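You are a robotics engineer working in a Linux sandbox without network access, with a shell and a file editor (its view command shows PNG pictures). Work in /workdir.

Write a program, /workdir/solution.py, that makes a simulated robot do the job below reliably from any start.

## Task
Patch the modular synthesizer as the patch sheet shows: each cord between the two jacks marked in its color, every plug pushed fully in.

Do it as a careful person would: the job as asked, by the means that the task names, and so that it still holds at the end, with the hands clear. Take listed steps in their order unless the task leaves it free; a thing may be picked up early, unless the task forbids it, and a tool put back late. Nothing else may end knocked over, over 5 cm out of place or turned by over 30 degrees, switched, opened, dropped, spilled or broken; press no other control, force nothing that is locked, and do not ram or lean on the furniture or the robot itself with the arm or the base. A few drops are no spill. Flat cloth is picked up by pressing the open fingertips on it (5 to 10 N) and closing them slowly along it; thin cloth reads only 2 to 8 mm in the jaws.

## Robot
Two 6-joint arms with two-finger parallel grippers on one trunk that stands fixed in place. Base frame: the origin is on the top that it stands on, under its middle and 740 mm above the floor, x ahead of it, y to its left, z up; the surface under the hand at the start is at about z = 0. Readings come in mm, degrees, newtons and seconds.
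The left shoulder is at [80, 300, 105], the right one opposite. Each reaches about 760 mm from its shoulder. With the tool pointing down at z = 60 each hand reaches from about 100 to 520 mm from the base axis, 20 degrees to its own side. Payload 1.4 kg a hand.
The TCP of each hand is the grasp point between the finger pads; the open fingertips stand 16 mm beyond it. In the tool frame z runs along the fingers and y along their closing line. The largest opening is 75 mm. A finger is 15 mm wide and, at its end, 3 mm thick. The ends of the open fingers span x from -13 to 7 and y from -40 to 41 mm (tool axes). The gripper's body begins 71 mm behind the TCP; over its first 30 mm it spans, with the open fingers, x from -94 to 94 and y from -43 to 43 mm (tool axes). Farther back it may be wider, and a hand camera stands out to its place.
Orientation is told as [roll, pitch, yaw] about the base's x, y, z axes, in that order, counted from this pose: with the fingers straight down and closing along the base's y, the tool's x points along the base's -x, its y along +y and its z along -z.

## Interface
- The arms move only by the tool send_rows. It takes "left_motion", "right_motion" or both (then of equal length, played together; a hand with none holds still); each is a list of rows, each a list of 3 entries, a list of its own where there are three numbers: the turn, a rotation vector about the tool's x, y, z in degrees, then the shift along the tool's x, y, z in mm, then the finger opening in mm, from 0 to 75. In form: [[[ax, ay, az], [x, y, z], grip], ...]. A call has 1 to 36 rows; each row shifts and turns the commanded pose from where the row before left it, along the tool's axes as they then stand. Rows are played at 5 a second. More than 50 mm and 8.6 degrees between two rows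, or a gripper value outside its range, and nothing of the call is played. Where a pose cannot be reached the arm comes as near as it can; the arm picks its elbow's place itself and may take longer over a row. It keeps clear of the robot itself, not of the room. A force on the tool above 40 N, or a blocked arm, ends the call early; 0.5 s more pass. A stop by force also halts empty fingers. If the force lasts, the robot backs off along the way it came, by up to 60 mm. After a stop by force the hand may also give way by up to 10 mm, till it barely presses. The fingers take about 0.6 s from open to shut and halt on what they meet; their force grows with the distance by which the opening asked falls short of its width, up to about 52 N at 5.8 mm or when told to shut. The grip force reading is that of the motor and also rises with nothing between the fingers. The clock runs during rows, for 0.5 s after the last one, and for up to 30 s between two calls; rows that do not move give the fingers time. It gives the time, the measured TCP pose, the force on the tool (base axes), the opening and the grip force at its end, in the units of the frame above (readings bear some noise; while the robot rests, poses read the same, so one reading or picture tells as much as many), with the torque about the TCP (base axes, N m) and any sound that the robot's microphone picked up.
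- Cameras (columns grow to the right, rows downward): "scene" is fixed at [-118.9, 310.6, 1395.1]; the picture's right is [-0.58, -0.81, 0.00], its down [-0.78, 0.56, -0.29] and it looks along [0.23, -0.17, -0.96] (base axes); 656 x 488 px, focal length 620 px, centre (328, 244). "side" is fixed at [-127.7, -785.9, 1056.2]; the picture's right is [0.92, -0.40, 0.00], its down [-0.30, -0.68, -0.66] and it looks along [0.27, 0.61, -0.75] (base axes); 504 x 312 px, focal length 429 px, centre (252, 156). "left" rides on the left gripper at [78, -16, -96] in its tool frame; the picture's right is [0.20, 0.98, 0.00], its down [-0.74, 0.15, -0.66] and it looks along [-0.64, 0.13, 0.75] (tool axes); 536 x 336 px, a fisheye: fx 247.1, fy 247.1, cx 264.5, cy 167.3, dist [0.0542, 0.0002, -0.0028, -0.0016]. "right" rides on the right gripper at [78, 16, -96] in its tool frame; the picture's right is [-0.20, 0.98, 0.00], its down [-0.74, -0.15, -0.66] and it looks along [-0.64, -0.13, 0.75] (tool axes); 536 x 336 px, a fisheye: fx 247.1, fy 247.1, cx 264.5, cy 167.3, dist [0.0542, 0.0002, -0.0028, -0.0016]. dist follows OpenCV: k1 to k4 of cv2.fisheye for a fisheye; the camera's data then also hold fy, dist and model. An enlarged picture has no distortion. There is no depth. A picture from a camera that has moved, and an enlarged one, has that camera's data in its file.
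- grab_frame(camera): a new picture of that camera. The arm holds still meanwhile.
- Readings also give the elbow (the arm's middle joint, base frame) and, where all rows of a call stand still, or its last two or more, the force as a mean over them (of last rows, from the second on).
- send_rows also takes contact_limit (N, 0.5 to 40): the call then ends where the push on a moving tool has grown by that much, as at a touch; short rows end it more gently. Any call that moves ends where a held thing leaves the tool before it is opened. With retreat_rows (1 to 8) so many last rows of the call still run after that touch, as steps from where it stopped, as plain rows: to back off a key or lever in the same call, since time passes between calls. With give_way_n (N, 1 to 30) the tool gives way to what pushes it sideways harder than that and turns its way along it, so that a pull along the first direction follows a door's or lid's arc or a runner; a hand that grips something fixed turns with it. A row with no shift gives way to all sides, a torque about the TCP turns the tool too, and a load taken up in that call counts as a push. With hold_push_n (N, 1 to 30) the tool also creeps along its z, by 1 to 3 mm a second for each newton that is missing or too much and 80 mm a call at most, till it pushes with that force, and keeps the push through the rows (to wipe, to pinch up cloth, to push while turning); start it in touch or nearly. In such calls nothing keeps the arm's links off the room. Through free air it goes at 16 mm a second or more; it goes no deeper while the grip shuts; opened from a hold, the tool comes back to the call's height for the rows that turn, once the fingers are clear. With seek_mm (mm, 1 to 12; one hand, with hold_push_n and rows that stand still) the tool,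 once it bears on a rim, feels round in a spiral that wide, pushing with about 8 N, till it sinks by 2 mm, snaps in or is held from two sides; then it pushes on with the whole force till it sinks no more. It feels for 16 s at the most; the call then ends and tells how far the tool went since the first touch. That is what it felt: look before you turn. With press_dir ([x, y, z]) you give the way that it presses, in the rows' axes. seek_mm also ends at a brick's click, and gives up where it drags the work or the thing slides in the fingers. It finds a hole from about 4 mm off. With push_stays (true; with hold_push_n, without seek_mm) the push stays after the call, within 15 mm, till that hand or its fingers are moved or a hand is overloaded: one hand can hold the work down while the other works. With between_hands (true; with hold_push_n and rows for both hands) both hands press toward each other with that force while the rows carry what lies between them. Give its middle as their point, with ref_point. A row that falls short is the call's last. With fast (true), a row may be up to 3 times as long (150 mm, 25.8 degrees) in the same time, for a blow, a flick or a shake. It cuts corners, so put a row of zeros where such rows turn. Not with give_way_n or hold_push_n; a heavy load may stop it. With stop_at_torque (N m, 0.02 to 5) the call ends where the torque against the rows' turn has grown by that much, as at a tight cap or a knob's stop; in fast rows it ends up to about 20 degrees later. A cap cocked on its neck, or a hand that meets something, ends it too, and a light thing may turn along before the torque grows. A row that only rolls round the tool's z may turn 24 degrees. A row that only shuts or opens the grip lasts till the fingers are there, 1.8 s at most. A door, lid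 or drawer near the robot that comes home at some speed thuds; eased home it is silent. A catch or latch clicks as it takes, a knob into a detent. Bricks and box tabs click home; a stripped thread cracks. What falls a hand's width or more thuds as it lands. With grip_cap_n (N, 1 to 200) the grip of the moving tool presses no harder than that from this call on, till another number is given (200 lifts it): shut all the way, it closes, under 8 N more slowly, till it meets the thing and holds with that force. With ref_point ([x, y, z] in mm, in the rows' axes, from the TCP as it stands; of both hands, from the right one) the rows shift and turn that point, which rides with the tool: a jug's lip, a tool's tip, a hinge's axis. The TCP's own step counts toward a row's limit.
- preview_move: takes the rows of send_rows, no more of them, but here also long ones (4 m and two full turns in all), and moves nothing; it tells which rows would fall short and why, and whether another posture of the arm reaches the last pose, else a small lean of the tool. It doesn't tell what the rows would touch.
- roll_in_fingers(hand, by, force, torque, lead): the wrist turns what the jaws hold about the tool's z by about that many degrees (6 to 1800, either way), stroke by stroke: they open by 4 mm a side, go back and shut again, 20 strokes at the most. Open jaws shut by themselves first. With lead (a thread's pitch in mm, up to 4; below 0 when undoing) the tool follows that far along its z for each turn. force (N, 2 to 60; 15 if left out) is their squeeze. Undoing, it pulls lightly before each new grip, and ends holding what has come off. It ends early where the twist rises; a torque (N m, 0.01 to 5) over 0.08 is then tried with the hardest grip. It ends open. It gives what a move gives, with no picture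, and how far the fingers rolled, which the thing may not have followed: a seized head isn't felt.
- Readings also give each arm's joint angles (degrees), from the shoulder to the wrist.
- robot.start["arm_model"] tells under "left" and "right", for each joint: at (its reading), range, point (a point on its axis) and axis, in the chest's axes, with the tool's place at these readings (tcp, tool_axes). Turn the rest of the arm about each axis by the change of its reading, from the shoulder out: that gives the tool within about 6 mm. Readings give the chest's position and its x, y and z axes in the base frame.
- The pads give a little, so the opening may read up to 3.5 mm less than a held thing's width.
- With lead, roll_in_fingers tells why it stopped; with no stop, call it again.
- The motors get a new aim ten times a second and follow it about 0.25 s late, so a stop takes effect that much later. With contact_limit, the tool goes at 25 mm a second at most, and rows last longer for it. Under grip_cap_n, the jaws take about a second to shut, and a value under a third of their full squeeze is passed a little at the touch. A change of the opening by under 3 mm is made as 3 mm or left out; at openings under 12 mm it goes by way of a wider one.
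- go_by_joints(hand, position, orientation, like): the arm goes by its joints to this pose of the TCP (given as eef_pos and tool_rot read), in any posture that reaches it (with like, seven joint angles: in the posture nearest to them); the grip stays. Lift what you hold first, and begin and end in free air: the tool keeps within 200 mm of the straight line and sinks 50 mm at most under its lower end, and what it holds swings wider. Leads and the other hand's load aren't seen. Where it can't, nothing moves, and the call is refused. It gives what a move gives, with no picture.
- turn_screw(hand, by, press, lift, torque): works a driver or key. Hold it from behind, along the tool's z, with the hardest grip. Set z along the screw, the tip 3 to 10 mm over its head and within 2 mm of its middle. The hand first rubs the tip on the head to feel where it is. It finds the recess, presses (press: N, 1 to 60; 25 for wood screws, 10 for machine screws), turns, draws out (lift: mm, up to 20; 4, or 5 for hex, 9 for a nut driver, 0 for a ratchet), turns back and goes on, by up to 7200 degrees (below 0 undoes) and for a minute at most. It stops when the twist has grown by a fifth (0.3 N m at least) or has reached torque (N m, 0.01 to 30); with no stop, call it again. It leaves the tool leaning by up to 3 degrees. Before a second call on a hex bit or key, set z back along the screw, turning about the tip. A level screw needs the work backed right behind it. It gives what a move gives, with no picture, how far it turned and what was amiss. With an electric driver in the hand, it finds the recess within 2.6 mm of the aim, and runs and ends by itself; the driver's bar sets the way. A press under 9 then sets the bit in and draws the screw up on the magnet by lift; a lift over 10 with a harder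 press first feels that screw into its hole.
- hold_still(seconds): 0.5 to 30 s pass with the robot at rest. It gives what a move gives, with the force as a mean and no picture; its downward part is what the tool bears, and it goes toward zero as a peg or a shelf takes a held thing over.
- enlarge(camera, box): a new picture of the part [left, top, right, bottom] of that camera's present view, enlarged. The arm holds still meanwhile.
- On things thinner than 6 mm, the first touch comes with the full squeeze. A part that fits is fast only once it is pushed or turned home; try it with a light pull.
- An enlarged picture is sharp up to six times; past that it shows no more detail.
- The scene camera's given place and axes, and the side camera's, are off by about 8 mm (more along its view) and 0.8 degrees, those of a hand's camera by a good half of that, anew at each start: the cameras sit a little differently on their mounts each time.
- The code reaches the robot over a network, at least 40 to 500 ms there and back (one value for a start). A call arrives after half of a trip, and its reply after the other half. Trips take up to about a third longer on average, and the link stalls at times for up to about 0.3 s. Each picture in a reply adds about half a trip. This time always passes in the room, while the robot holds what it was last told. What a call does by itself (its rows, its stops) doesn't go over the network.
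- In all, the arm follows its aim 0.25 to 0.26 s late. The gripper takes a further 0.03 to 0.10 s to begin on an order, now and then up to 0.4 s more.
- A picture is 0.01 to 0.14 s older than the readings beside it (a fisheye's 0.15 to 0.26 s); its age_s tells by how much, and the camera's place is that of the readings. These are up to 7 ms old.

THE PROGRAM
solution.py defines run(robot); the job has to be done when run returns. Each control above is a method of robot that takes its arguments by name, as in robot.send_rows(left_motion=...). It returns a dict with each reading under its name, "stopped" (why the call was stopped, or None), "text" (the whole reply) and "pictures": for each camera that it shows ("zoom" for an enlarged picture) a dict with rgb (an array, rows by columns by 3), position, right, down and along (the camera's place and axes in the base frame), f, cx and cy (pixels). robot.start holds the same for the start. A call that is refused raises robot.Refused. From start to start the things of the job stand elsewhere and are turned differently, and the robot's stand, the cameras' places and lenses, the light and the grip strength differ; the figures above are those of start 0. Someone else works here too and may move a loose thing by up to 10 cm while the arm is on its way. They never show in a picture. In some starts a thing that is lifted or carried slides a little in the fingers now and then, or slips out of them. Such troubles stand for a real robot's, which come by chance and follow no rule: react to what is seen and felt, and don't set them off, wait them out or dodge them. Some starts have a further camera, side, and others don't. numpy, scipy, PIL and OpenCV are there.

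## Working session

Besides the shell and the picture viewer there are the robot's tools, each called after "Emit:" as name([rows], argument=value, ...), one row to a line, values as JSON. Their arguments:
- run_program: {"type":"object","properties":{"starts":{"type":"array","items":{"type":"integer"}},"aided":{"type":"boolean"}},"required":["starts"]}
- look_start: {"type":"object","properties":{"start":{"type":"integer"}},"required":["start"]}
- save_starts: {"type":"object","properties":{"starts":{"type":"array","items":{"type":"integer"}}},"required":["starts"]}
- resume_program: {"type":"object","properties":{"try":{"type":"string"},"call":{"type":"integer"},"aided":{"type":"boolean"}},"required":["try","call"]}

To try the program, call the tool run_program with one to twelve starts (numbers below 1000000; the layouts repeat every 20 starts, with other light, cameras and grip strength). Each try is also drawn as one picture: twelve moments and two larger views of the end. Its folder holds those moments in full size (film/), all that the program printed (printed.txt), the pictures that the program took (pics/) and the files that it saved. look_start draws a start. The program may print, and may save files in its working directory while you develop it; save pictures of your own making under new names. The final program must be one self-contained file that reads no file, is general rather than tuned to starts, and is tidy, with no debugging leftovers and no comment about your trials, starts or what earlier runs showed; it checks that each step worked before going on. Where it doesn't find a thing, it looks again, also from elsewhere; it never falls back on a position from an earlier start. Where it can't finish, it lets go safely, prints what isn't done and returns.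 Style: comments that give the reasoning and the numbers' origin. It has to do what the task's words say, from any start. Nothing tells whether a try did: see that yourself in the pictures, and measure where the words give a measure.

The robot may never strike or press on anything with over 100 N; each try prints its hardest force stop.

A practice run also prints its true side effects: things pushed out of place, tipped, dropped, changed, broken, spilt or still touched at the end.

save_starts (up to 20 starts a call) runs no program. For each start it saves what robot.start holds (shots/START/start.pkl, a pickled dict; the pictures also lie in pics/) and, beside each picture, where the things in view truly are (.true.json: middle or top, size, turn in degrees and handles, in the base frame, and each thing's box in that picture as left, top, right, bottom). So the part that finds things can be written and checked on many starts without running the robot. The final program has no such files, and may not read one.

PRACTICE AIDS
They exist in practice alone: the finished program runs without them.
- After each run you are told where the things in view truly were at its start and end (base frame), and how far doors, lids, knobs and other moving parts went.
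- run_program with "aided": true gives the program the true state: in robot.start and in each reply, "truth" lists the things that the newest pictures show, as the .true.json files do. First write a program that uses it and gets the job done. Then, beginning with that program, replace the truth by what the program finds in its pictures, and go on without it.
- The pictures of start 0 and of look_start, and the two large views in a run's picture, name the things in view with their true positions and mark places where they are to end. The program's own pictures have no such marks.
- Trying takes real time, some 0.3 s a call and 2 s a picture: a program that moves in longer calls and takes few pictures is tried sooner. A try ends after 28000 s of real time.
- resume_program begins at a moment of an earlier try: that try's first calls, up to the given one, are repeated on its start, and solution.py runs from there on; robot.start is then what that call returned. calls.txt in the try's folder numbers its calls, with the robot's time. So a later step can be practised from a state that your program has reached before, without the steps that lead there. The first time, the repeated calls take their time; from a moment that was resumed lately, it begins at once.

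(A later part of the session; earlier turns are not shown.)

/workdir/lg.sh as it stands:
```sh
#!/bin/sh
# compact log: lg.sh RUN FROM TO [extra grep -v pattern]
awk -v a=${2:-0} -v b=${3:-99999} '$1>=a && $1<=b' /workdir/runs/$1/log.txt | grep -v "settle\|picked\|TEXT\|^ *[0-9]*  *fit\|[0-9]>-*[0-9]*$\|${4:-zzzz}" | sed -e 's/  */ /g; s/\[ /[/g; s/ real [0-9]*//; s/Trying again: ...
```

```bash
cd /workdir; for s in 502 515 516; do echo "=== $s"; sh lg.sh 026_start$s | sed 's/close [0-9]* [^|]*/close/g; s/|held [0-9]* \[[^]]*\]//g' | cut -c1-400; done; cat sv.py
```

```text
=== 502
|cal [6, 6] [197.1 176.7 61 ]
104  1 12/12 r[8 -305 -45] az182 z9 r[9 -345 -45] az184 z9|pick r a32 a25 s0.31 a32 a64 s0.34 a25 T[1]/3|enter 14|b0|t3.7|t10.9|e 19.5|az 181
212  8 11/11 r[103 -267 -45] az244 z9|pick l|!! in row 4 (left hand): the held thing left the tool|INJECTED SHIFT from [197.1 176.7 61 ]|PANEL MOVED [196.9 176.6 61 ]
273  12 11/11 r[101 -267 -45] az240 z10|pick l a10 a15 a65 T[3]/2|enter 0|b0|t-0.1|t9.9|e 16.0|e 17.2|az 130|Pn3 29.4 snap|b0|SEATED 0
416  20 10/10|reach 14|back 11.25 21|took l [-2 7] az 180|enter 10|b0|t1.8|t9.3|e 16.7|az 199|Pn4 29.5 snap|b0|SEATED 10
509  24 10/10 y[8 224 -45] az177 z7 y[10 265 -45] az183 z6|pick l a31 a25 a65 T[0]/1|enter 1|b0|t4.4|t10.1|e 16.5|az 240|Pn4 30.1 snap|b0|SEATED 1
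634  32 9/9 y[84 227 -45] az152 z5|pick l a5 a-1 a64 T[2]/4|enter 12|b0|t5.5|t7.6|e 15.2|e 19.3|az 181|Pn3 29.6 snap|b0|SEATED 12
764  40 8/8 g[9 305 -45] az182 z8 g[9 345 -45] az182 z8|pick l a31 a30 a64 T[1]/4|enter 2|b0|t6.3|t10.1|e 16.4|az 230
869  47 7/7 g[6 286 -45] az98 z10|pick l a5 a6 a62 T[2]/4|enter 15|back 1.0 53|t4.9|t9.8|e 17.0|az 170|Pn3 29.8 snap|b0|SEATED 15
996  55 6/6|reach 2|back 14.0 56|took l [-3 6] az 240|enter 4|back 1.75 57|t0.4|t9.8|e 16.9|az 180|Pn4 29.7 snap|b0|SEATED 4
1088  59 6/6 o[9 -425 -45] az179 z8 o[9 -385 -45] az183 z7|pick r a32 a25 s0.30 a32 a65 s0.30 a25 T[1]/3|enter 5|b0|t3.9|t7.2|e 18.8|az 181|Pn3 30.8 snap|b0|SEATED 5
1203  67 5/5 o[135 -268 -45] az261 z6|pick l a29 a25 s0.30 a29 a64 T[1]/3|enter 11|back None 73|missed: the plug has slid in the fingers a63 T[1]/4|enter 11|back -1.75 75|t6.5|t9.4|e 12.6|e 18.7|az 200|Pn3 29.8 snap|b0|SEATED 11
1356  77 4/4 b[9 425 -45] az177 z8 b[9 385 -45] az183 z8|pick l a30 a23 a70 T[2]/2|enter 2|b0|t2.1|t9.5|e 15.9|e 18.3|az 240|Pn4 30.0 snap|b0|SEATED 2
1486  85 3/3 b[10 238 -45] az155 z7|pick l a7 a5 a59 T[2]/9|enter 14|b0|t5.9|t2.0|t1.7|t10.6|e 17.5|az 180|Pn3 29.9 snap|b0|SEATED 14
1623  93 2/2 p[9 -265 -45] az180 z7 p[9 -226 -44] az183 z7|pick r a31 a24 s0.30 a31 a66 T[]/1|enter 6|b0|t2.2|t2.6|t2.6|t1.8|t6.1|e 18.2|az 240|Pn3 31.1 snap|b0|SEATED 6
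1764  101 1/1 p[62 -244 -45] az200 z6|pick l a19 a17 a66 T[]/1|enter 3|back None 107|missed: the plug has slid in the fingers a66 T[]/2|enter 3|back None 109|missed: the plug has slid in the fingers a66 T[]/0|enter 3|b0|t-0.0|t6.8|e 11.9|e 14.6|e 14.0|e 18.3|az 212|Pn3 29.3 snap|back -1.0 112|SEATED 3
1960  113 0/0|inspect 0|inspect 1|inspect 2|b0|inspect 10|b0|inspect 3|b0|inspect 11|b0|inspect 4|back 1.0 118|inspect 12|b0|inspect 5|b0|inspect 6|b0|inspect 14|b0|inspect 15|b0|!! All cords are patched and all plugs are home 124|END seated 12 previews 210
=== 515
|cal [6, 6] [244.7 213.8 61 ]
125  1 12/12 r[8 -305 -45] az180 z12 r[9 -345 -45] az180 z12|pick r a35 a28 s0.34 a35 a78 s0.33 a28 T[11]/11|enter 6|b0|t0.9|t10.1|e 19.5|az 240
241  8 11/11 r[62 -257 -45] az259 z11|pick r a33 s0.31 a30 a27 s0.37 a33 a55 s0.35 a27 T[14]/12|enter 5|back 2.75 14|t0.2|t2.9|t8.6|e 13.9|e 17.4|az 192|INJECTED SHIFT from [244.7 213.8 61 ]|PANEL MOVED [244.4 213.9 61 ]
370  15 10/10|reach 6|back 11.5 16|took l [-1 6] az 180|enter 0|b0|t1.9|t9.4|e 14.6|e 18.7|az 149|Pn4 30.1 snap|back -1.25 18|SEATED 0
474  19 10/10|reach 5|back 11.5 20|took l [-2 6] az 180|enter 10|b0|t1.3|t7.1|e 9.5|e 17.5|az 210|Pn6 26.8|back 3.5 22|!! the plug is not home in back jack 3 23
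573  24 10/10|reach 10|back 4.0 25|Pn6 27.0|back 3.25 26|!! the plug is not home in back jack 3 27
625  28 10/10|reach 10|back 3.5 29|took l [-2 4] az 120|enter 10|back -2.5 30|t2.7|t9.2|e 10.1|e 18.2|az 210|Pn3 30.3 snap|back -1.0 31|SEATED 10
724  32 10/10 y[9 225 -45] az175 z10 y[9 265 -45] az181 z9|pick l a26 s0.34 a26 a25 s0.32 a26 a64 T[1]/3|enter 1|back 1.25 38|t5.2|t10.0|e 16.4|az 249|Pn4 30.4 snap|b0|SEATED 1
854  40 9/9 y[82 228 -45] az156 z10|pick l a0 s0.31 a6 a1 a52 T[10]/15|enter 12|back None 46|missed: the plug has slid in the fingers a56 T[8]/10|enter 12|b0|t3.2|t9.7|e 16.4|az 190|Pn4 30.5 snap|b0|SEATED 12
1002  50 8/8 g[9 305 -45] az182 z10 g[9 344 -45] az179 z9|pick l a27 a26 s0.33 a27 a64 s0.30 a26 T[1]/3|enter 2|b0|t4.5|t1.8|t10.0|e 10.3|e 19.0|az 240
1130  57 7/7 g[88 266 -45] az133 z10|pick l a8 a9 a55 T[10]/11|enter 15|b0|t2.7|t9.8|e 12.1|e 19.5|az 179|Pn4 29.5 snap|back -1.0 64|SEATED 15
1270  65 6/6|reach 2|back 11.25 66|took l [-3 5] az 240|enter 4|b0|t1.7|t10.3|e 15.3|e 18.6|az 190|Pn3 29.9 snap|b0|SEATED 4
1362  69 6/6 o[9 -425 -45] az180 z9 o[9 -385 -45] az180 z9|pick r a32 a26 s0.30 a32 a64 T[1]/2|enter 5|back -1.5 75|t2.7|t1.5|t10.4|e 19.6|az 220|Pn3 30.0 snap|b0|SEATED 5
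1489  77 5/5 o[74 -267 -45] az276 z9|pick r a25 s0.30 a27 a24 s0.30 a25 a62 T[6]/5|enter 6|back -1.25 83|t-0.3|t6.0|e 18.8|az 190
1611  84 4/4|reach 6|back 11.25 85|took l [-3 6] az 180|enter 11|b0|t1.9|t9.2|e 16.9|az 200|Pn3 29.7 snap|b0|SEATED 11
1697  88 4/4 b[8 385 -45] az180 z10 b[8 424 -45] az177 z10|pick l a32 a32 a68 T[1]/0|enter 2|back -1.25 94|t3.5|t10.0|e 17.6|az 240|Pn4 30.0 snap|b0|SEATED 2
1820  96 3/3 b[142 262 -45] az93 z10|pick l a-10 a-11 a67 T[0]/0|enter 14|b0|t1.7|t10.3|e 18.4|az 180|Pn3 29.9 snap|b0|SEATED 14
1949  104 2/2 p[9 -225 -45] az181 z9 p[9 -265 -45] az182 z9|pick r a28 a27 s0.33 a28 a62 T[]/5|enter 6|b0|t1.9|t3.1|t8.2|e 19.9|az 191|Pn3 30.0 snap|b0|SEATED 6
2080  112 1/1 p[41 -226 -45] az189 z9|pick l a3 s0.33 a9 a4 a64 T[]/3|enter 3|back None 118|missed: the plug has slid in the fingers a63 T[]/5|enter 3|back None 120|missed: the plug has slid in the fingers a62 s0.30 a63 T[]/5|enter 3|b0|t5.9|t8.9|e 12.4|e 19.0|az 221|Pn3 29.8 snap|b0|SEATED 3
2268  124 0/0|inspect 0|b0|inspect 1|inspect 2|inspect 10|back -1.0 126|inspect 3|b0|inspect 11|b0|inspect 4|b0|inspect 12|b0|inspect 5|back 1.0 131|inspect 6|b0|inspect 14|b0|inspect 15|b0|!! All cords are patched and all plugs are home 135|END seated 12 previews 163
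=== 516
|cal [6, 6] [268.4 169.6 61 ]
128  1 12/12 r[9 -345 -45] az185 z10 r[9 -305 -45] az185 z10|pick r a29 a25 s0.31 a29 a65 s0.31 a25 T[1]/2|enter 6|b0|t4.4|t2.0|t2.5|t1.9|t12.6|e 19.5|az 180
266  8 11/11 r[119 -253 -44] az243 z11|pick l a20 a18 a58 s0.33 a18 T[9]/9|enter 0|back 1.75 14|t2.4|t1.4|t1.7|t1.3|t1.7|t1.6|t1.6|missed: the plug did not find front jack 1 a58 s0.31 a59 T[8]/9|enter 0|back 1.0 16|t3.0|t9.7|e 14.8|e 17.4|az 130|Pn6 26.2|back 3.75 17|!! the plug is not home in front jack 1 18|INJECTED SHIFT from [268.4 169.6 61 ]|PANEL MOVED [268.1 169.8 61 ]
506  19 10/10|reach 6|back 12.25 20|took l [-3 5] az 210|enter 10|b0|t1.3|t9.7|e 14.2|e 18.8|az 200|Pn4 30.3 snap|b0|SEATED 10
609  23 10/10|reach 0|back 4.0 24|Pn3 30.4 snap|b0|SEATED 0
661  26 10/10 y[9 225 -45] az174 z8 y[10 264 -44] az180 z7|pick l a31 s0.30 a29 a25 s0.33 a31 a65 T[1]/2|enter 1|b0|t5.4|t9.7|e 11.4|e 17.8|az 240|Pn3 30.0 snap|b0|SEATED 1
788  34 9/9 y[75 229 -45] az155 z9|pick l a2 s0.30 a6 a1 a62 T[3]/5|enter 12|b0|t5.6|t8.7|e 10.7|e 18.5|az 180|Pn3 30.3 snap|b0|SEATED 12
925  42 8/8 g[9 344 -45] az179 z8 g[9 305 -45] az183 z7|pick l a25 a25 s0.30 a25 a71 T[4]/2|enter 2|back 1.0 48|t5.3|t2.0|t2.2|t2.4|t2.1|t2.1|t8.5|e 8.0|e 10.0|e 17.9|az 200
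1068  49 6/7|close|close|close 52|close|pick l a23 a22 a63 T[11]/4|enter 15|b0|t3.7|t1.6|t0.8|t1.2|t1.7|t2.0|t6.9|e 7.0|e 9.0|e 17.0|az 180|Pn6 19.4|back 12.0 60|!! the plug is not home in back jack 8 61
1285  62 6/6|reach 2|back 12.0 63|took l [-3 6] az 240|enter 4|b0|t1.2|t8.5|e 16.3|az 180|Pn4 30.6 snap|b0|SEATED 4
1376  66 6/6|reach 15|back 11.0 67|Pn5 31.0 snap|b0|SEATED 15
1431  69 6/6 o[10 -425 -45] az184 z7 o[10 -385 -45] az184 z7|pick r a29 a26 a65 T[1]/3|enter 5|b0|t3.9|t10.1|e 18.6|az 190|Pn3 30.0 snap|b0|SEATED 5
1559  77 5/5 o[112 -277 -45] az243 z8|pick l a19 a18 a59 s0.30 a18 T[7]/8|enter 11|b0|t3.4|t8.8|e 15.1|e 19.0|az 190|Pn4 30.7 snap|back -1.0 84|SEATED 11
1704  85 4/4 b[9 425 -45] az181 z8 b[9 385 -45] az180 z8|pick l a32 a25 s0.33 a32 a66 s0.30 a25 T[1]/2|enter 2|back 1.25 91|t5.2|t9.9|e 17.2|az 220|Pn4 30.0 snap|b0|SEATED 2
1829  93 3/3 b[91 272 -45] az127 z8|pick l a-3 a-4 a67 T[1]/0|enter 14|b0|t2.5|t9.9|e 16.8|az 180|Pn3 29.3 snap|back -1.0 100|SEATED 14
1960  101 2/2 p[9 -226 -45] az184 z8 p[10 -265 -45] az186 z7|pick r a30 a25 a66 T[]/2|enter 6|b0|t2.1|t2.4|t1.7|t1.4|t1.7|t1.5|t1.6|missed: the plug did not find front jack 7 a67 T[]/1|enter 6|b0|t0.1|t10.4|e 18.8|az 180|Pn3 30.2 snap|b0|SEATED 6
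2162  111 1/1 p[43 -241 -45] az217 z7|pick l a15 a12 a65 T[]/2|enter 3|back -3.5 117|t2.0|t10.2|e 17.6|az 189|Pn3 30.0 snap|b0|SEATED 3
2295  119 0/0|inspect 0|inspect 1|b0|inspect 2|b0|inspect 10|b0|inspect 3|b0|inspect 11|b0|inspect 4|b0|inspect 12|b0|inspect 5|b0|inspect 6|b0|inspect 14|b0|inspect 15|b0|!! All cords are patched and all plugs are home 131|END seated 12 previews 96
# sv.py RUN cols width n1 n2 ... : montage of debug pictures; n:k = k-th tile of a survey / k-th half of a two-view fit
import sys,glob,cv2,numpy as np
run,cols,w=sys.argv[1],int(sys.argv[2]),int(sys.argv[3]); ims=[]
for a in sys.argv[4:]:
    if '/' in a: run,a=a.split('/')
    n,*k=a.split(':'); f=glob.glob('/workdir/runs/%s/d%03d_*.jpg'%(run,int(n)))[0]; im=cv2.imread(f)
    if 'survey' in f and k: k=int(k[0]); h,ww=im.shape[0]//2,im.shape[1]//2; im=im[k//2*h:k//2*h+h,k%2*ww:k%2*ww+ww]
    elif 'fit' in f and im.shape[1]>1.5*im.shape[0]: k=int(k[0]) if k else 1; ww=im.shape[1]//2; im=im[:,k*ww:k*ww+ww]
    im=cv2.resize(im,(w,im.shape[0]*w//im.shape[1]),interpolation=cv2.INTER_AREA); cv2.putText(im,a,(3,14),0,.5,(0,255,255),1); ims.append(im)
ims+=[ims[0][:1]*0]*(-len(ims)%cols); rows=[]
for k in range(0,len(ims),cols):
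    h=max(i.shape[0] for i in ims[k:k+cols]); rows.append(np.hstack([np.pad(i,((0,h-i.shape[0]),(0,0),(0,0))) for i in ims[k:k+cols]]))
cv2.imwrite('/workdir/v/a.png',np.vstack(rows))
```

```bash
cd /workdir; awk '$1>=825 && $1<=1130' runs/026_start500/log.txt | cut -c1-200 | head -80; python3 sv.py 026_start500 3 500 49:1 49:0 53 54 55 56:1 62 64 80
```

```text
 832 SURVEY 49 7/7 g[ 93 261 -45] az107 r-17 z7 real 1041
 832  pick l 
 854      fit 50 g[ 88 260 -23] az101 r-33 s0.34 [10, 11]
 858      fit 51 g[ 88 261 -23] az101 r-32 s0.29 [9]
 866      held 52 [-8  6] 0,-0 a31 s0.21 w13.3 a32 
 866  picked l p[ 89.1 266.   10.5] f[-1.   0.3 -1.6] w13.3
 877      held 53 [-9  8] 0,0 a27 s0.26 w13.3 a31 
 885   1.5>23
 887   2.2>22
 888   2.9>17
 890   3.3>14
 891   4.0>12
 891 TEXT ['stops so far: 2, the hardest at 40 N', 'stopped in row 4 (left hand): the held thing left the tool; the commanded pose is now the measured one']
 894 !! Trying again: the left arm stopped (stopped in row 4 (left hand): the held thing left the tool; the commanded pose is now the measured one). 54
 903 TEXT ['stops so far: 3, the hardest at 40 N', 'stopped in row 6 (left hand): the arm was blocked (hand on something outside); the commanded pose is now the measured one']
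 906 !! Trying again: the left arm stopped (stopped in row 6 (left hand): the arm was blocked (hand on something outside); the commanded pose is now the measured one). 55
 916   PANEL MOVED [222.3  78.2  61. ]
 916 SURVEY 56 7/7 g[222  -1 -45] az81 r-2 z9 real 1154
 916  pick l 
 944      fit 57 g[223   0 -44] az82 r-1 s0.31 [9, 9]
 948      fit 58 g[222   0 -45] az85 r-2 s0.30 [10]
 956      held 59 [-8 11] 0,0 a11 s0.25 w13.3 a10 
 956  picked l p[224.    5.9  -5.9] f[-0.1  0.1 -0.9] w13.3
 967      held 60 [-9 13] 1,0 a11 s0.25 w13.3 a11 
 976   1.5>26
 977   2.2>23
 978   2.9>19
 980   3.5>12
 981   3.5>6
 982   3.6>3
 984   4.3>-1
 988      held 61 [-10  11] 1,-0 a53 s0.32 w12.8 a11 T[14]/14
 988  enter 15
 998    back None 62
 998    missed: the plug has slid in the fingers
1010      held 63 [-9 10] 0,-0 a53 s0.32 w12.6 a53 T[13]/12
1010  enter 15
1019    back None 64
1019    missed: the plug has slid in the fingers
1030      held 65 [-10  10] 1,-0 a53 s0.31 w12.6 a53 T[14]/13
1030  enter 15
1040    back None 66
1040    missed: the plug has slid in the fingers
1051      held 67 [-9 10] 0,-0 a53 s0.32 w12.6 a53 T[14]/13
1051  enter 15
1061    back -0.5 68
1066    settle [ 0.1 -0.   0.2]
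1068    t2.2
1077    settle [ 0.  -1.1  0.9]
1079    t9.9
1082    pushed 14 n2 11.4 
1088    pushed 14 n2 19.7 
1089    in az 189
1094    settle [-3.6  3.  -2.9]
1104    pushed 33.5 n4 29.5 snap
1108    back -0.25 69
1108    SEATED 15
1122 SURVEY 70 6/6 real 1469
1122  reach 2
```

View /workdir/v/a.png

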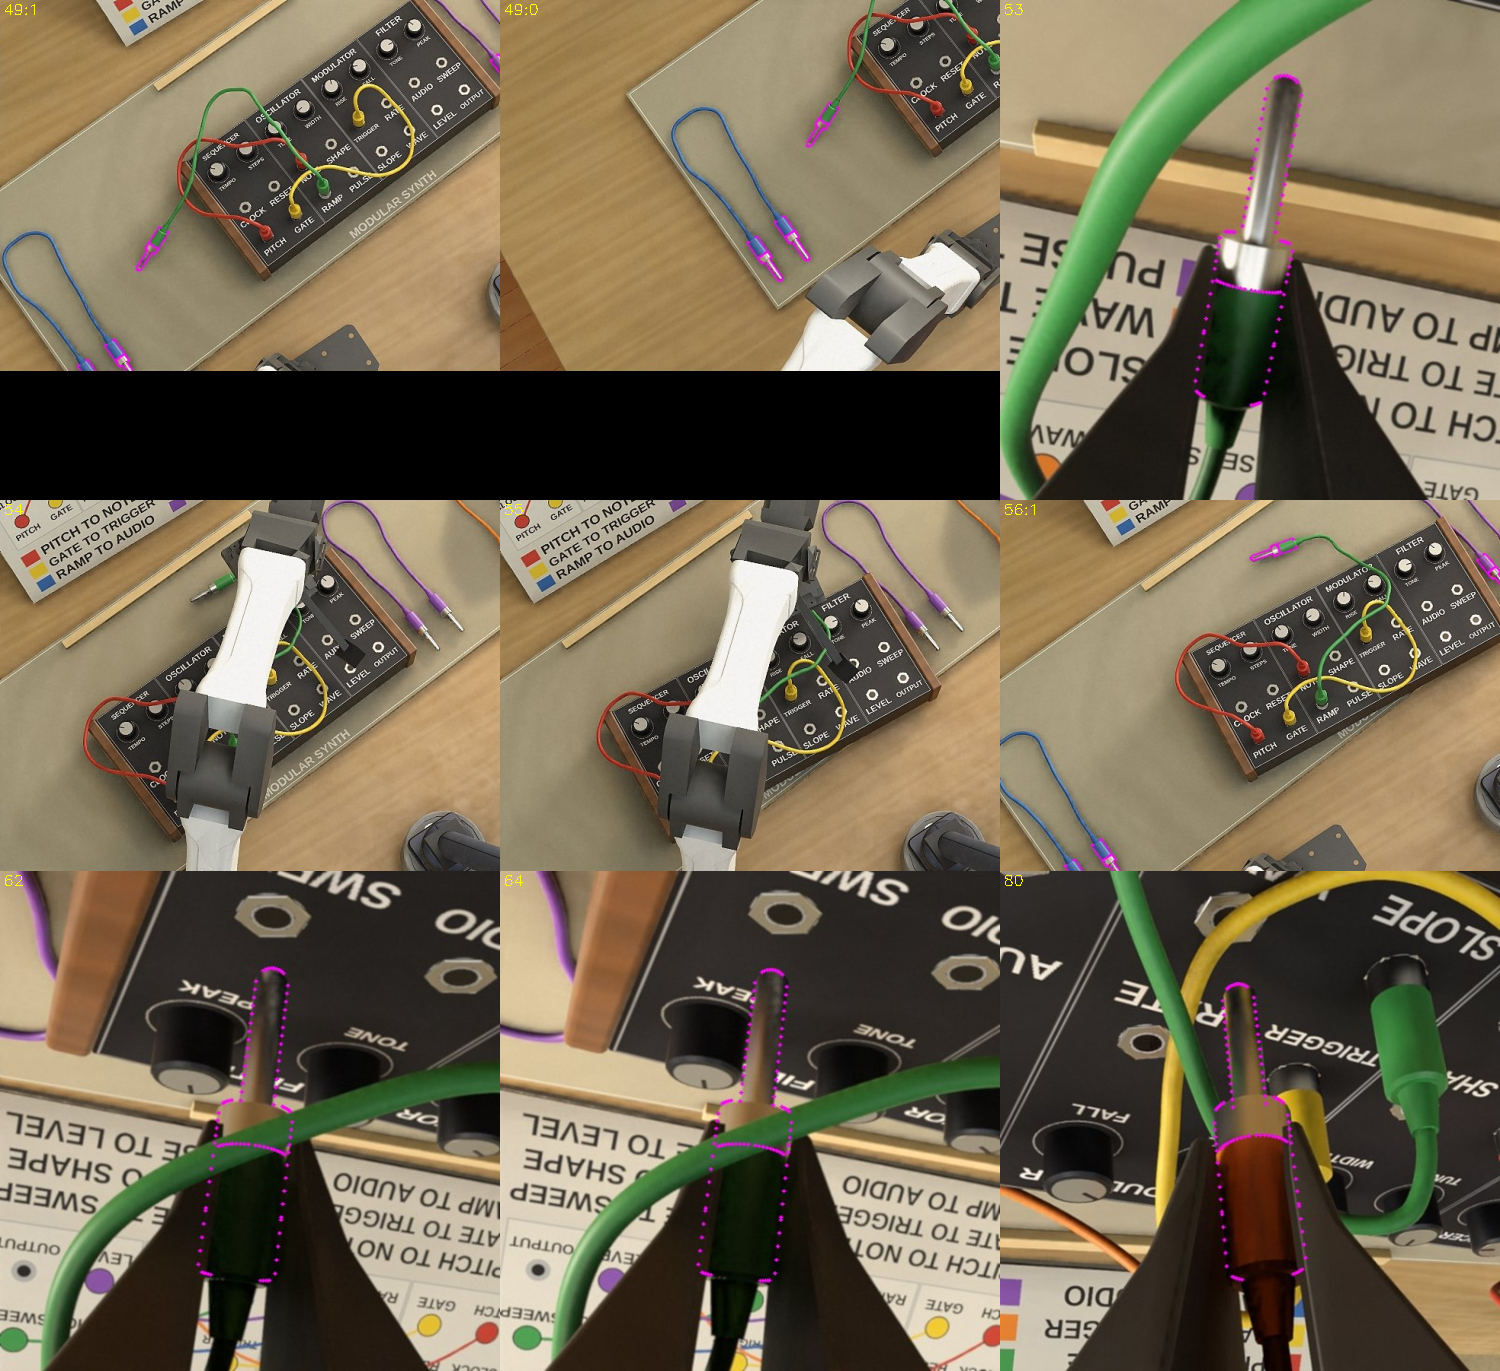

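```bash
cd /workdir; cat m/e_arm.py; awk '$0 ~ /./' runs/026_start500/calls.txt | sed -n '1,3p'
```

```text
# ------------------------------------------------------------------------------------- the arms

JOINTS = [0, 1, 3, 4, 5, 6]  # the third of the seven readings is a dummy
# N m per radian, from the force readings against the lag behind the command.
STIFFNESS = np.array([80.0, 80, 80, 10, 10, 10])


class Chain:
    """An arm's joints as its readings have them."""

    SQUARE = np.array([0.0, 0, 90, 0, 90, 0])

    def __init__(self, start, side):
        model, chest = start['arm_model'][side], np.array(start['chest position'])
        self.home, self.range = np.array(model['at'])[JOINTS], np.array(model['range'])[JOINTS]
        self.range[2, 0] = 28  # the elbow is straight at 14 degrees; nearer, it loses control
        self.points = np.array(model['point'])[JOINTS] + chest
        self.axes = unit(np.array(model['axis'])[JOINTS])
        self.tcp = np.array(model['tcp']) + chest
        self.tool = Rotation.from_matrix(np.array(model['tool_axes']).T).as_matrix()
        # The links, taken in the posture with the upper arm upright and all the rest level.
        tcp, self.level_tool, points, axes = self.forward(self.SQUARE)
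        wrist = np.r_[points[4, :2], points[5, 2]]  # where the last two axes meet
        self.to_wrist = (wrist - tcp) @ self.level_tool
        self.links = np.diff(np.vstack([points[:4], wrist]), axis=0) @ [1, 0, 1j]
        self.senses = np.round(axes[range(6), [2, 1, 1, 1, 2, 0]])

    def forward(self, q):
        """The tool's place and axes, and each joint's place and axis."""
        R, t, points, axes = np.eye(3), np.zeros(3), [], []
        for axis, point, angle in zip(self.axes, self.points, q - self.home):
            points.append(R @ point + t)
            axes.append(R @ axis)
            R = R @ turn(axis * angle)
            t = points[-1] - R @ point
        return R @ self.tcp + t, R @ self.tool, np.array(points), np.array(axes)

    def inverse(self, p, R):
        """Joint angles for a pose, with the elbow up; the joints' ranges are not heeded."""
        wrist = p + R @ self.to_wrist - self.points[0]
        swing = azimuth_of(wrist)
        pitch, side, roll = Rotation.from_matrix(
            turn(-swing * UP) @ R @ self.level_tool.T).as_euler('YZX', True)
        # In the arm's upright plane, points are complex numbers: ahead and up.
        foot, upper, fore, last = self.links
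        span = norm(wrist[:2]) + 1j * wrist[2] - foot - last * np.exp(-1j * np.radians(pitch))
        cosine = (abs(span) ** 2 + abs(upper) ** 2 - abs(fore) ** 2) / (2 * abs(span * upper))
        elbow = abs(upper) * span / abs(span) * np.exp(1j * np.arccos(np.clip(cosine, -1, 1)))
        first, second = np.angle([upper / elbow, fore / (span - elbow)], deg=True)
        q = self.SQUARE + self.senses * [swing, first, second - first, wrapped(pitch - second),
                                         side, roll]
        P, Q, points, axes = self.forward(q)  # one step more for the model's rounded figures
        J = np.vstack([np.cross(axes, P - points).T, 200 * axes.T])
        error = np.r_[p - P, 200 * cv2.Rodrigues(R @ Q.T)[0].ravel()]
        return q + np.degrees(np.linalg.solve(J.T @ J + np.eye(6), J.T @ error)).clip(-1, 1)

    def weight(self, q):
        """Roughly the torque (N m) with which each joint bears the links beyond it."""
        P, R, points, axes = self.forward(q)
        middles = np.array([points[1:3].mean(0), points[2:4].mean(0), points[4], points[5],
                            P - R @ [46, 0, 95]])
        kilos = np.triu(np.tile([1.3, 1.0, 0.5, 0.4, 0.7], (6, 1)), -1)
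        levers = np.cross(axes[:, None], points[:, None] - middles)[..., 2]
        return 9.8e-3 * (kilos * levers).sum(1)


class Hand:
    """An arm that knows where its tool truly is, and moves it there in spite of friction.

    Its errors are a vector that is fitted to where the hand camera finds itself over the panel.
    """

    # Each joint's offset, sag (per N m) and backlash; the camera's shift and turn on its mount;
    # the base's shift and tilt in the world. Means and spreads are from fits to many views.
    OFFSET, SAG, BACKLASH = slice(0, 6), slice(6, 12), slice(12, 18)
    MOUNT_SHIFT, MOUNT_TURN = slice(18, 21), slice(21, 24)
    BASE_SHIFT, BASE_TILT = slice(24, 27), slice(27, 29)
    MEAN = np.r_[np.zeros(6), 0, .06, .06, .3, .35, 0, -.15, -.07, -.03, -.03, -.07, -.04,
                 np.zeros(11)]
    SPREAD = np.r_[1, 1, 1, 2.5, 2, 3, .001, .04, .08, .15, .2, .001, [.04] * 6,
                   3, 3, 7, .4, .4, .4, 12, 12, 8, .25, .25]

    def __init__(self, robot, side):
        self.robot, self.side, self.chain = robot, side, Chain(robot.start, side)
        self.errors, self.heard = self.MEAN.copy(), ''
        self.sightings, self.trusted = [], 0  # of the panel, and how many are sure to be right
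        self.q, self.way = self.chain.home, np.zeros(6)  # way: where each joint is in its backlash
        # How far the command has to lead each joint to move it, upward and downward.
        self.friction = np.outer([1, -1], [.35, .9, .8, .7, .65, .6])
        self._read(robot.start)
        self.lens = View(robot.start['pictures'][side])
        self.mount_p, self.mount_R = (self.lens.p - self.p) @ self.R, self.R.T @ self.lens.R
        self.opening = min(self.width, 75.0)
        self.anchor()

    def _read(self, reply):
        def reading(name):
            return np.array(reply[f'{self.side}_{name}'], float)

        self.reply, self.width = reply, float(reading('gripper_width'))
        self.p, self.force = reading('eef_pos'), reading('contact_force')
        self.heard += ' '.join(re.findall('heard:(.*)', reply['text']))
        self.R = Rotation.from_euler('xyz', reading('tool_rot'), True).as_matrix() @ TOOL_DOWN
        q = self.chain.inverse(self.p, self.R)  # finer than the joint angles are told
        self.way = np.clip(self.way + (q - self.q) / 0.15, -1, 1)
        self.q = q

    def anchor(self):
        """Make the commanded pose, from which the rows count, a known one: the present."""
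        self.aim_q, self.aim = self.q, (self.p, self.R)
        angles = Rotation.from_matrix(self.R @ TOOL_DOWN).as_euler('xyz', True)
        try:
            self._read(self.robot.go_by_joints(
                hand=self.side, position=self.p.tolist(), orientation=angles.tolist(),
                like=np.insert(self.q, 2, 0).tolist()))
        except self.robot.Refused:
            pass  # after a stop the command rests within millimetres of the tool anyway

    # ---- where the tool and the camera truly are

    def _true(self, q, way, weight, errors):
        q = q + errors[self.OFFSET] + errors[self.SAG] * weight + errors[self.BACKLASH] * way
        p, R = self.chain.forward(q)[:2]
        tilt, foot = turn(np.r_[errors[self.BASE_TILT], 0]), self.chain.points[0]
        return tilt @ (p - foot) + foot + errors[self.BASE_SHIFT], tilt @ R

    def _eye(self, p, R, errors):
        return (p + R @ (self.mount_p + self.mount_R @ errors[self.MOUNT_SHIFT]),
                R @ self.mount_R @ turn(errors[self.MOUNT_TURN]))

    def pose(self, q=None):
        """The tool's true pose, now or at other joint readings."""
        q = self.q if q is None else q
        return self._true(q, self.way, self.chain.weight(q), self.errors)

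    def _placed(self, picture):
        view = View(picture)
        p, R = self._eye(*self.pose(), self.errors)
        return view.placed(p, R @ (self.R @ self.mount_R).T @ view.R)

    def eye_at(self, p, R):
        """The hand camera as it will stand with the tool at this pose."""
        return self.lens.placed(*self._eye(p, R, self.errors))

    def look(self):
        return self._placed(self.robot.grab_frame(camera=self.side)['pictures'][self.side])

    def look_at(self, point, radius):
        """An enlarged view of so many mm round a point."""
        box = self.eye_at(*self.pose()).box_round(point, radius, True)
        return self._placed(self.robot.enlarge(camera=self.side, box=box)['pictures']['zoom'])

    def take_bearings(self, panel):
        """Find the camera's place from the panel and learn from it; False if it wasn't seen."""
        view = self.look()
        found = len(self.sightings) >= 3 and panel.locate(view, False) or panel.locate(view, True)
        # Once the arm is known, a surprise of a centimetre means that labels were mistaken.
        if not found or len(self.sightings) >= 6 and norm(found.p - view.p) > 10:
            return False
        self.sightings.append((self.q, self.way, self.chain.weight(self.q), found.p, found.R))

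        def misfit(z):
            errors, rows = self.MEAN + z * self.SPREAD, []
            for q, way, weight, p, R in self.sightings:
                P, Q = self._eye(*self._true(q, way, weight, errors), errors)
                rows.append(np.r_[(P - p) / 0.4, cv2.Rodrigues(Q @ R.T)[0].ravel() / 0.002])
            rows[-1] = 4 * rows[-1]  # the next move is made here, so this view has to fit best
            return np.concatenate([z] + rows)

        z = least_squares(misfit, (self.errors - self.MEAN) / self.SPREAD, max_nfev=4).x
        self.errors = self.MEAN + z * self.SPREAD
        return True

    def joints_for(self, p, R, margin=2.0):
        """Joint readings that put the tool truly at this pose."""
        tilt, foot = turn(np.r_[self.errors[self.BASE_TILT], 0]), self.chain.points[0]
        q = self.chain.inverse((p - foot - self.errors[self.BASE_SHIFT]) @ tilt + foot, tilt.T @ R)
        q = q - self.errors[self.OFFSET]
        q = q - self.errors[self.SAG] * self.chain.weight(q)
        if self.room(q) < margin:
            raise Unreachable('out of reach')
        return q

    def room(self, q):
        """Degrees left to the nearest end of a joint's range."""
        return np.minimum(q - self.chain.range[:, 0], self.chain.range[:, 1] - q).min()

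    def meets_itself(self, q):
        """Whether the robot would hold back from this joint command to keep clear of itself."""
        over = np.r_[q[0], 30, 80, 60, q[4:]]  # an open posture from which to come down
        rows, (p, R) = [], self.aim
        for stop in [*np.linspace(self.aim_q, over, 6)[1:], q]:
            P, Q = self.chain.forward(stop)[:2]
            rows.append([turn_vector(R.T @ Q).tolist(), ((P - p) @ R).tolist(), 26])
            p, R = P, Q
        text = self.robot.preview_move(**{f'{self.side}_motion': rows})['text']
        return f'row {len(rows)}' in text

    # ---- moving

    def rows_to(self, path):
        """Rows through these joint commands, each within 40 mm and 8 degrees."""
        rows, (p, R) = [], self.aim
        for q in path:
            P, Q = self.chain.forward(np.clip(q, *(self.chain.range + [0.7, -0.7]).T))[:2]
            spin = turn_vector(R.T @ Q)
            n = int(max(norm(P - p) / 40, norm(spin) / 8)) + 1
            rows += [[(spin / n).tolist(), ((P - p) @ R @ turn(spin * k / n) / n).tolist(),
                      self.opening] for k in range(n)]
            p, R = P, Q
        return rows, (p, R)

    def command(self, path=(), opening=None, rest=2, **options):
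        """Send joint commands as they are, then rest for some rows."""
        if opening is not None:
            self.opening = float(opening)
        rows, aim = self.rows_to(path)
        rows += [[[0, 0, 0], [0, 0, 0], self.opening]] * rest
        for k in range(0, len(rows), 36):
            reply = self.robot.send_rows(**{f'{self.side}_motion': rows[k:k + 36]}, **options)
            self._read(reply)
            if reply['stopped'] or 'short' in reply['text']:
                self.anchor()
                raise Trouble(f"the {self.side} arm stopped ({reply['stopped'] or 'fell short'})")
        self.aim = aim
        if len(path):
            self.aim_q = path[-1]

    def has_heard(self, sound):
        """Whether this sound came since it was last asked for."""
        heard, self.heard = sound in self.heard, self.heard.replace(sound, '')
        return heard

    def follow(self, path, free=True, push=None, **options):
        """Go through joint readings, with the command ahead by each joint's friction.

        With push (a point of the tool and a force), it is also ahead by what that force takes.
        """
        backlash = self.errors[self.BACKLASH]
        commands, last = [], self.q + backlash * self.way
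        for q in path:
            way = np.sign(q - last) * (np.abs(q - last) > 0.04)
            lead = np.select([way > 0, way < 0], self.friction,
                             np.clip(self.aim_q - self.q, *self.friction[::-1]))
            commands.append(q + lead - backlash * np.where(way == 0, self.way, way))
            last = q
        if push:
            commands = [self.pushing(q, *push) for q in commands]
        self.command(commands, **options)
        if free:  # nothing was touched, so what is left of the lead is the friction here
            lag = np.clip(self.aim_q - self.q, -2.5, 2.5)
            self.friction = np.where([way > 0, way < 0], lag, self.friction)

    def swing(self, *stops, **options):
        """Go to joint readings one after another, all joints evenly."""
        path = [self.q]
        for q in stops:
            path += list(np.linspace(path[-1], q, int(np.abs(q - path[-1]).max() / 6) + 2)[1:])
        self.follow(path[1:], **options)

    def line_path(self, q, *poses, step=25):
        """Joint readings along straight lines from q through true poses."""
        path, (p, R) = [], self.pose(q)
        for P, Q in poses:
            spin = turn_vector(Q @ R.T)
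            n = int(max(norm(P - p) / step, norm(spin) / 6)) + 1
            for t in np.arange(1, n + 1) / n:
                path.append(self.joints_for(p + t * (P - p), turn(t * spin) @ R, 1))
            p, R = P, Q
        return path

    def line(self, *poses, step=25, **options):
        self.follow(self.line_path(self.q, *poses, step=step), **options)

    def settle(self, p, R, within=0.7):
        """Go to a pose in free air, and again while friction leaves the tool off it."""
        for _ in range(4):
            self.line((p, R))
            if norm((self.pose()[0] - p) * [1, 1, 0.4]) < within:
                return

    def pushing(self, q, point, force):
        """The command that makes the tool, held at q, push with this force at a point of it."""
        p, R, points, axes = self.chain.forward(q)
        torque = np.cross(axes, p + R @ point - points) @ force / 1000
        return q + np.degrees(torque / STIFFNESS)


1 0.8 s go_by_joints
2 1.6 s go_by_joints
3 8.0 s send_rows
```

```bash
cd /workdir; cat m/f_plan.py
```

```text
# --------------------------------------------------------------------------------- the planning

PINCH = np.array([-3.0, 0, 9])  # where in the tool the pads hold a barrel that lies on the mat
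HOLD = 47.0  # and how far from its tip; a little short of the middle, as it creeps outward later
DEEP_PINCH = np.array([-3.0, 0, 6])  # where they can hold one that stands in a jack
UPRIGHT = 67.0  # the angle from the tool's x to a plug that has been swung upright
SWING_LEAN = 90 - UPRIGHT  # so the tool leans this much while it holds a plug vertical
PARKED = np.array([-105.0, 10, 80, 75, 90, 0])  # outward, out of the fixed camera's way
SLACK = 315.0  # of a cord's 370 mm, what is left to span while one end is carried over the case
HELD_LEVEL, HELD_UPRIGHT = (Plug('', PINCH, heading(0, angle)) for angle in (22, UPRIGHT))
FINGER_SHAPE = [  # z in the tool, the two edges' x, thickness
    (16, -6, 5, 3), (4, -17, 7, 5), (-10, -30, 9, 7), (-28, -50, 10, 13), (-46, -94, 10, 19)]


def tool_axes(azimuth, lean, roll=0.0):
    """The tool with its x (camera side) toward the azimuth, the fingers leaning that way."""
    x, z = heading(azimuth, lean), heading(azimuth, lean - 90)
    return turn(roll * heading(azimuth)) @ np.stack([x, np.cross(z, x), z], 1)


def angle_in_fingers(held):
    return np.degrees(np.arctan2(held.way[2], held.way[0]))


def gripper_points(hand, opening):
    """Points all over the gripper in the tool's frame: 8 on the fingertips first, 8 on the camera last."""
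    levels = np.concatenate([np.linspace(a, b, 3)[:2] for a, b in zip(FINGER_SHAPE, FINGER_SHAPE[1:])]
                            + [FINGER_SHAPE[-1:]])
    fingers = [[x, side * (opening / 2 + thick), z] for z, back, front, thick in levels
               for x in np.linspace(back, front, 4 if z > -10 else 7) for side in (-1, 1)]
    body = list(itertools.product(np.linspace(-96, 10, 7), (-43, 0, 43), (-65, -100)))
    camera = hand.mount_p + [13, 0, -15] + 12 * np.array(list(itertools.product((-1, 1), repeat=3)))
    return np.vstack([fingers, body, camera])


def shortfall(value, wanted):
    return max(wanted - value, 0.0)


def cord_needed(plug, point):
    """To span from a plug to a point, as seen from above."""
    return norm((plug.at(PLUG_END) - point)[:2])


@dataclass
class Choice:
    """One way to do a step: the poses that have to be reached, the first being the working one."""
    cost: float
    poses: list
    opening: float = 2 * BARREL_RADIUS
    aside: np.ndarray = None  # how far the hand stands off the plug's middle to clear a wall
    push_at: np.ndarray = None  # a point of the tool that pushes down in the second pose


def cost_of(choice):
    return np.inf if choice is None else choice.cost


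class Planner:
    """Chooses how a hand takes, swings, inserts or lays down a plug among the things there are."""

    def __init__(self, panel, hands, sheet):
        self.panel, self.hands, self.sheet = panel, hands, sheet
        self.standing = {}  # jack: the plug in it, home or not
        self.loose, self.views = [], []

    def lying(self, colour):
        return [plug for plug in self.loose if plug.colour == colour]

    def floor_under(self, points):
        on = self.panel.local(points)
        on_mat = to_box(on[..., :2], [MAT_FRONT, -MAT_HALF_WIDTH], [MAT_BACK, MAT_HALF_WIDTH]) < 0
        return MAT_TOP * on_mat

    def clearance(self, points, but=None):
        """The least distance of points from the synthesizer, the sheet and the standing plugs."""
        gaps = [self.panel.distance(points)]
        gaps += [to_segment(points, *plug.at([0, PLUG_END])) - BARREL_RADIUS
                 for jack, plug in self.standing.items() if jack != but]
        along, up = unit(self.sheet[0] - self.sheet[7]), unit(self.sheet[8] - self.sheet[0])
        on_sheet = (points - self.sheet[:8].mean(0)) @ np.array([along, up, np.cross(along, up)]).T
        gaps.append(to_box(on_sheet, [-220, -130, -5], [220, 210, 5]))
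        return np.min(gaps)

    def own_clearance(self, hand, q, opening):
        """The gripper's distance from its own upper arm, the arms' feet and the mast."""
        p, R, joints, _ = hand.chain.forward(q)
        points = p + gripper_points(hand, opening) @ R.T
        gaps = [to_segment(points, joints[1], joints[2]) - 35,
                to_segment(points, 0 * UP, 900 * UP) - 40]
        for foot in (other.chain.points[0] * [1, 1, 0] for other in self.hands):
            gaps.append(to_segment(points, foot, foot + 105 * UP) - 50)
        return np.min(gaps)

    def cheapest(self, hand, choices):
        """The best choice within reach.

        It costs to be near a joint's end or the robot itself, or stretched out, where the arm's
        errors are least known.
        """
        best = None
        for choice in sorted(choices, key=lambda c: c.cost):
            if best and choice.cost >= best.cost:
                break
            try:
                joints = [hand.joints_for(*pose, 3) for pose in choice.poses]
            except Unreachable:
                continue
            choice.cost += shortfall(min(map(hand.room, joints)), 10)
            choice.cost += 0.3 * shortfall(joints[0][2], 60)
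            if choice.push_at is not None:  # the command for a push lies far beyond the pose
                joints.append(hand.pushing(joints[1], choice.push_at, -28 * UP))
            gaps = [self.own_clearance(hand, q, choice.opening) for q in joints]
            choice.cost += 0.5 * shortfall(min(gaps), 45)
            if min(gaps) > 5 and choice.cost < cost_of(best):
                # The elbow is folded 3 degrees more, as friction's lead may do.
                tightest = joints[np.argmin(gaps)] + [0, 0, 3, 0, 0, 0]
                if min(gaps) > 55 or not hand.meets_itself(tightest):
                    best = choice
        return best

    def viewpoints(self, hand):
        """Joints from which the hand camera sees much of the panel, each unlike those before."""
        foot, found = hand.chain.points[0], []
        for x, y, twist, lean in itertools.product((0, 35, 70), range(-140, 141, 35),
                                                   (-50, -25, 0, 25, 50), (0, -12, -24)):
            p = self.panel.world([x, y, 95])
            R = tool_axes(180 + 0.7 * azimuth_of(p - foot) + twist, lean)
            eye, marks = hand.eye_at(p, R), self.panel.world(Panel.MARKS)
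            count = (eye.sees(marks, 35) & (norm(marks - eye.p) < 290)).sum()
            try:
                q = hand.joints_for(p, R, 10)
            except Unreachable:
                continue
            if count >= 18 and q[2] > 45 and self.own_clearance(hand, q, 30) > 55:
                found.append((count, q))
        left, chosen = [q for _, q in sorted(found, key=lambda pair: -pair[0])], []
        while left and len(chosen) < 10:
            chosen.append(left.pop(0))
            # The last joint's errors turn the camera only a little, so its spread counts less.
            left.sort(key=lambda q: -norm((q - chosen) * [1, 1, 1, 1, 1, 0.4]).min())
        return chosen

    def _grip_at(self, hand, plug, R, opening, others):
        """The choice of having the pads on this plug's barrel; None if they hit something.

        Beside a wall the hand stands off the middle, so that one finger slides down the wall and
        wedges the plug away from it.
        """
        p = plug.at(HOLD) - R @ PINCH
        shape = gripper_points(hand, opening)
        points = p + shape @ R.T
        on_panel = self.panel.beside(plug.middle) < 0
        floor = PANEL_TOP + 1 if on_panel else self.floor_under(plug.middle)
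        floor = min(floor, plug.middle[2] - BARREL_RADIUS + 1)  # if both are seen too low
        lift = max(floor - points[:8, 2].min(), 0)
        if lift > 5 or points[shape[:, 2] < -40, 2].min() + lift < floor + 12:
            return None
        p, points = p + lift * UP, points + lift * UP
        away = unit(R[:, 1] * [1, 1, 0])
        away *= np.sign(np.diff(self.panel.distance(plug.middle + np.outer([-1, 1], away))))
        for aside in (0,) if on_panel else (0, 3, 6, 9):
            gap = self.clearance(points[points[:, 2] > floor + 6 * on_panel - 1] + aside * away)
            if gap > (0 if on_panel or aside == 9 else 3):
                break
        else:
            return None
        nudge = min([to_segment(points, *other.at([0, PLUG_END])).min() for other in others
                     if norm(other.middle - plug.middle) > 10], default=99) - BARREL_RADIUS
        cost = (2 * shortfall(gap, 10) + 3 * aside + shortfall(nudge, 4) + 2 * max(lift - 1.5, 0)
                + (28 - opening) / 2)
        p = p + aside * away
        return Choice(cost, [(p, R), (p + 25 * UP, R)], opening, aside * away)

    def grasp(self, hand, plug, backward=False):
        """How to take a plug: camera side toward its tip, or toward its cord if backward.

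        The more the fingers lean toward the tip, the less the plug has to be swung. Beside a wall
        the hand is set askew, so that its body clears; the closing pads turn the plug into line.
        """
        steep = abs(plug.way[2]) > 0.9  # then it can be taken from any side
        liked = -SWING_LEAN if steep else 0 if backward else 24
        skews = range(0, 360, 20) if steep else (0, -15, 15)
        rolls = (0,) if steep or self.panel.distance(plug.middle) > 60 else (0, -10, 10, -20, 20, -30, 30)
        choices = []
        for skew, lean, roll, opening in itertools.product(
                skews, (24, 16, 8, 0, -12, -24), rolls, (28, 22)):
            way = turn(skew * UP) @ plug.way
            R = tool_axes(azimuth_of(way) + 180 * backward, lean, roll)
            R = turn(np.degrees(np.cross(R[:, 1], -way * (R[:, 1] @ way)))) @ R
            choice = self._grip_at(hand, plug, R, opening, self.loose)
            if choice and (steep or opening - 14 > 0.6 * abs(skew)):
                choice.cost += 0.4 * abs(lean - liked) + 0.25 * abs(roll) + 2 * (skew != 0)
                choices.append(choice)
        return self.cheapest(hand, choices)

    def swing(self, hand, held, other_end):
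        """Where to swing a plug upright: poses along the arc, then one clear of the wall.

        The tip goes down behind the back wall and stays there while the hand comes up over it.
        A plug that meets the wall too flat would jam there, so the tool leans more at first.
        """
        angle, reach, choices = angle_in_fingers(held), norm((held.at(0) - PINCH)[::2]), []
        for y, slant, lean in itertools.product(range(-168, 169, 21), (0, -10, 10, -20, 20),
                                                (SWING_LEAN, 30, 37)):
            azimuth = azimuth_of(-self.panel.R[:, 0]) + slant
            tip, R = self.panel.world([BACK_WALL + 2, y, -25]), tool_axes(azimuth, -lean)
            first, poses = (tip - R @ held.at(0), R), []
            dip = np.degrees(np.arcsin(unit(R @ (PINCH - held.at(0)))[2]))
            # The tip should slide up the wall early, where friction then helps it turn, and down
            # at the end, which presses the plug deeper between the pads. The plug also creeps
            # back in them by about 5 mm, so the arc goes on past the vertical.
            for t, rise in ((0.3, 2), (0.62, 1), (1, -1)):
                R = tool_axes(azimuth, -lean + t * (lean - SWING_LEAN))
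                pinch = tip + rise * UP - reach * heading(azimuth, -dip - t * (96 - dip))
                poses.append((pinch - R @ PINCH, R))
            points = first[0] + gripper_points(hand, 14) @ first[1].T
            # Cords arch about 50 mm over their plugs, and the camera should stay out of them.
            arches = [norm(points[-8:].mean(0) - self.panel.world(JACKS[jack] + [25, 0, 70]))
                      for jack in self.standing]
            cost = (0.15 * abs(slant) + 0.1 * shortfall(min(arches, default=99), 90)
                    + 0.1 * shortfall(200, norm((tip - other_end)[:2]))
                    + 0.6 * shortfall(angle + lean, 52) + 0.05 * lean)
            if self.clearance(points) > 6:
                clear = poses[-1][0] - 16 * heading(azimuth) + 4 * UP, R
                choices.append(Choice(cost, [first, *poses, clear]))
        return self.cheapest(hand, choices)

    def insertion(self, hand, held, jack, opening=26, liked=0):
        """How to hold a plug vertical over a jack: poses with the tip at its mouth, in and over."""
        hole, choices = self.panel.world(JACKS[jack]), []
        for slant in range(-90, 91, 10):
            R = tool_axes(azimuth_of(-self.panel.R[:, 0]) + slant, angle_in_fingers(held) - 90)
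            R = turn(np.degrees(np.cross(R @ held.way, -UP))) @ R
            poses = [(hole + height * UP - R @ held.at(0), R) for height in (0, -COLLAR, 18)]
            gap = self.clearance(poses[1][0] + gripper_points(hand, opening) @ R.T, jack)
            if gap > 1:
                choices.append(Choice(0.08 * abs(slant - liked) + shortfall(gap, 8), poses,
                                      push_at=held.at(0)))
        return self.cheapest(hand, choices)

    def laying(self, hand, held, spot):
        """How to lay a held plug down as the spot shows, as nearly level as the tool allows."""
        angle = angle_in_fingers(held)
        backward = abs(angle) > 90
        lean = np.clip(wrapped(angle + 180 * backward), -25, 20)
        choices = []
        for ease, roll in itertools.product((0, 10), (0, -8, 8, -18, 18)):
            R = tool_axes(azimuth_of(spot.way) + 180 * backward, lean - ease, roll)
            droop = max(-(R @ held.way)[2] * MIDDLE + SHAFT_RADIUS - BARREL_RADIUS, 0)
            place = Plug(spot.colour, spot.middle + droop * UP, spot.way)
            choice = self._grip_at(hand, place, R, 26, [])
            if choice:
                choice.cost += 0.2 * abs(roll) + 0.3 * ease
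                choices.append(choice)
        return self.cheapest(hand, choices)

    def spots(self, plug, end):
        """(cost, plug) for free places on the mat that the cord reaches from its other end."""
        places = [(x, side * y) for x in (10, 60, 110, 160) for y in range(240, 420, 20)
                  for side in (-1, 1)] + [(x, y) for x in (190, 205) for y in range(-240, 241, 30)]
        others = [other for other in self.loose if norm(other.middle - plug.middle) > 1]
        cords = [np.max([tint_of(view, c) for c in COLOURS if c != plug.colour], 0)
                 for view in self.views]
        found = []
        for (x, y), slant in itertools.product(places, range(-120, 121, 20)):
            spot = Plug(plug.colour, self.panel.world([x, y, MAT_TOP + BARREL_RADIUS - PANEL_TOP]),
                        self.panel.R @ heading(180 + slant))
            line = spot.at(np.arange(0, PLUG_END + 25, 3))
            gap = min([to_segment(line, *other.at([0, PLUG_END])).min() for other in others],
                      default=99)
            if gap < 27 or self.panel.beside(line).min() < 10 or \
                    self.panel.local(line[:25])[:, 0].max() > MAT_BACK - 22:
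                continue
            covered = max(((view.sample(image, line[None]) > 0.15) & view.sees(line)).sum()
                          for view, image in zip(self.views, cords))
            # A twist in its cord rolls a plug sideways by up to 25 mm.
            rolled = line[:25] + np.multiply.outer([-25, 25], np.cross(UP, spot.way))[:, None]
            span = cord_needed(spot, end)
            found.append((0.05 * span + 0.5 * shortfall(SLACK - 55, span) + 0.03 * abs(slant)
                          + 4 * covered + shortfall(self.panel.beside(rolled).min(), 28), spot))
        return sorted(found, key=lambda pair: pair[0])

    def lookout(self, hand, point, slant=0, lean=0):
        """How to hold the camera so that it sees a point, clear of the fingers and the case.

        It is turned aside by about slant, and looks down 20 degrees less steeply than the fingers.
        """
        choices = []
        for aside, tip in itertools.product(range(-90, 91, 30), (10, 0, -15, -30)):
            R = self.panel.R @ tool_axes(180 + aside, tip)
            eye = point - 270 * R @ heading(180, 70)
            hidden = shortfall(self.panel.distance(np.linspace(point, eye, 40)).min(), 7)
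            p = eye - R @ hand.mount_p
            if self.clearance(p + gripper_points(hand, 30) @ R.T) > 55:
                choices.append(Choice(3 * hidden + 0.1 * abs(aside - slant) + 0.3 * abs(tip - lean),
                                      [(p, R)]))
        return self.cheapest(hand, choices)
```

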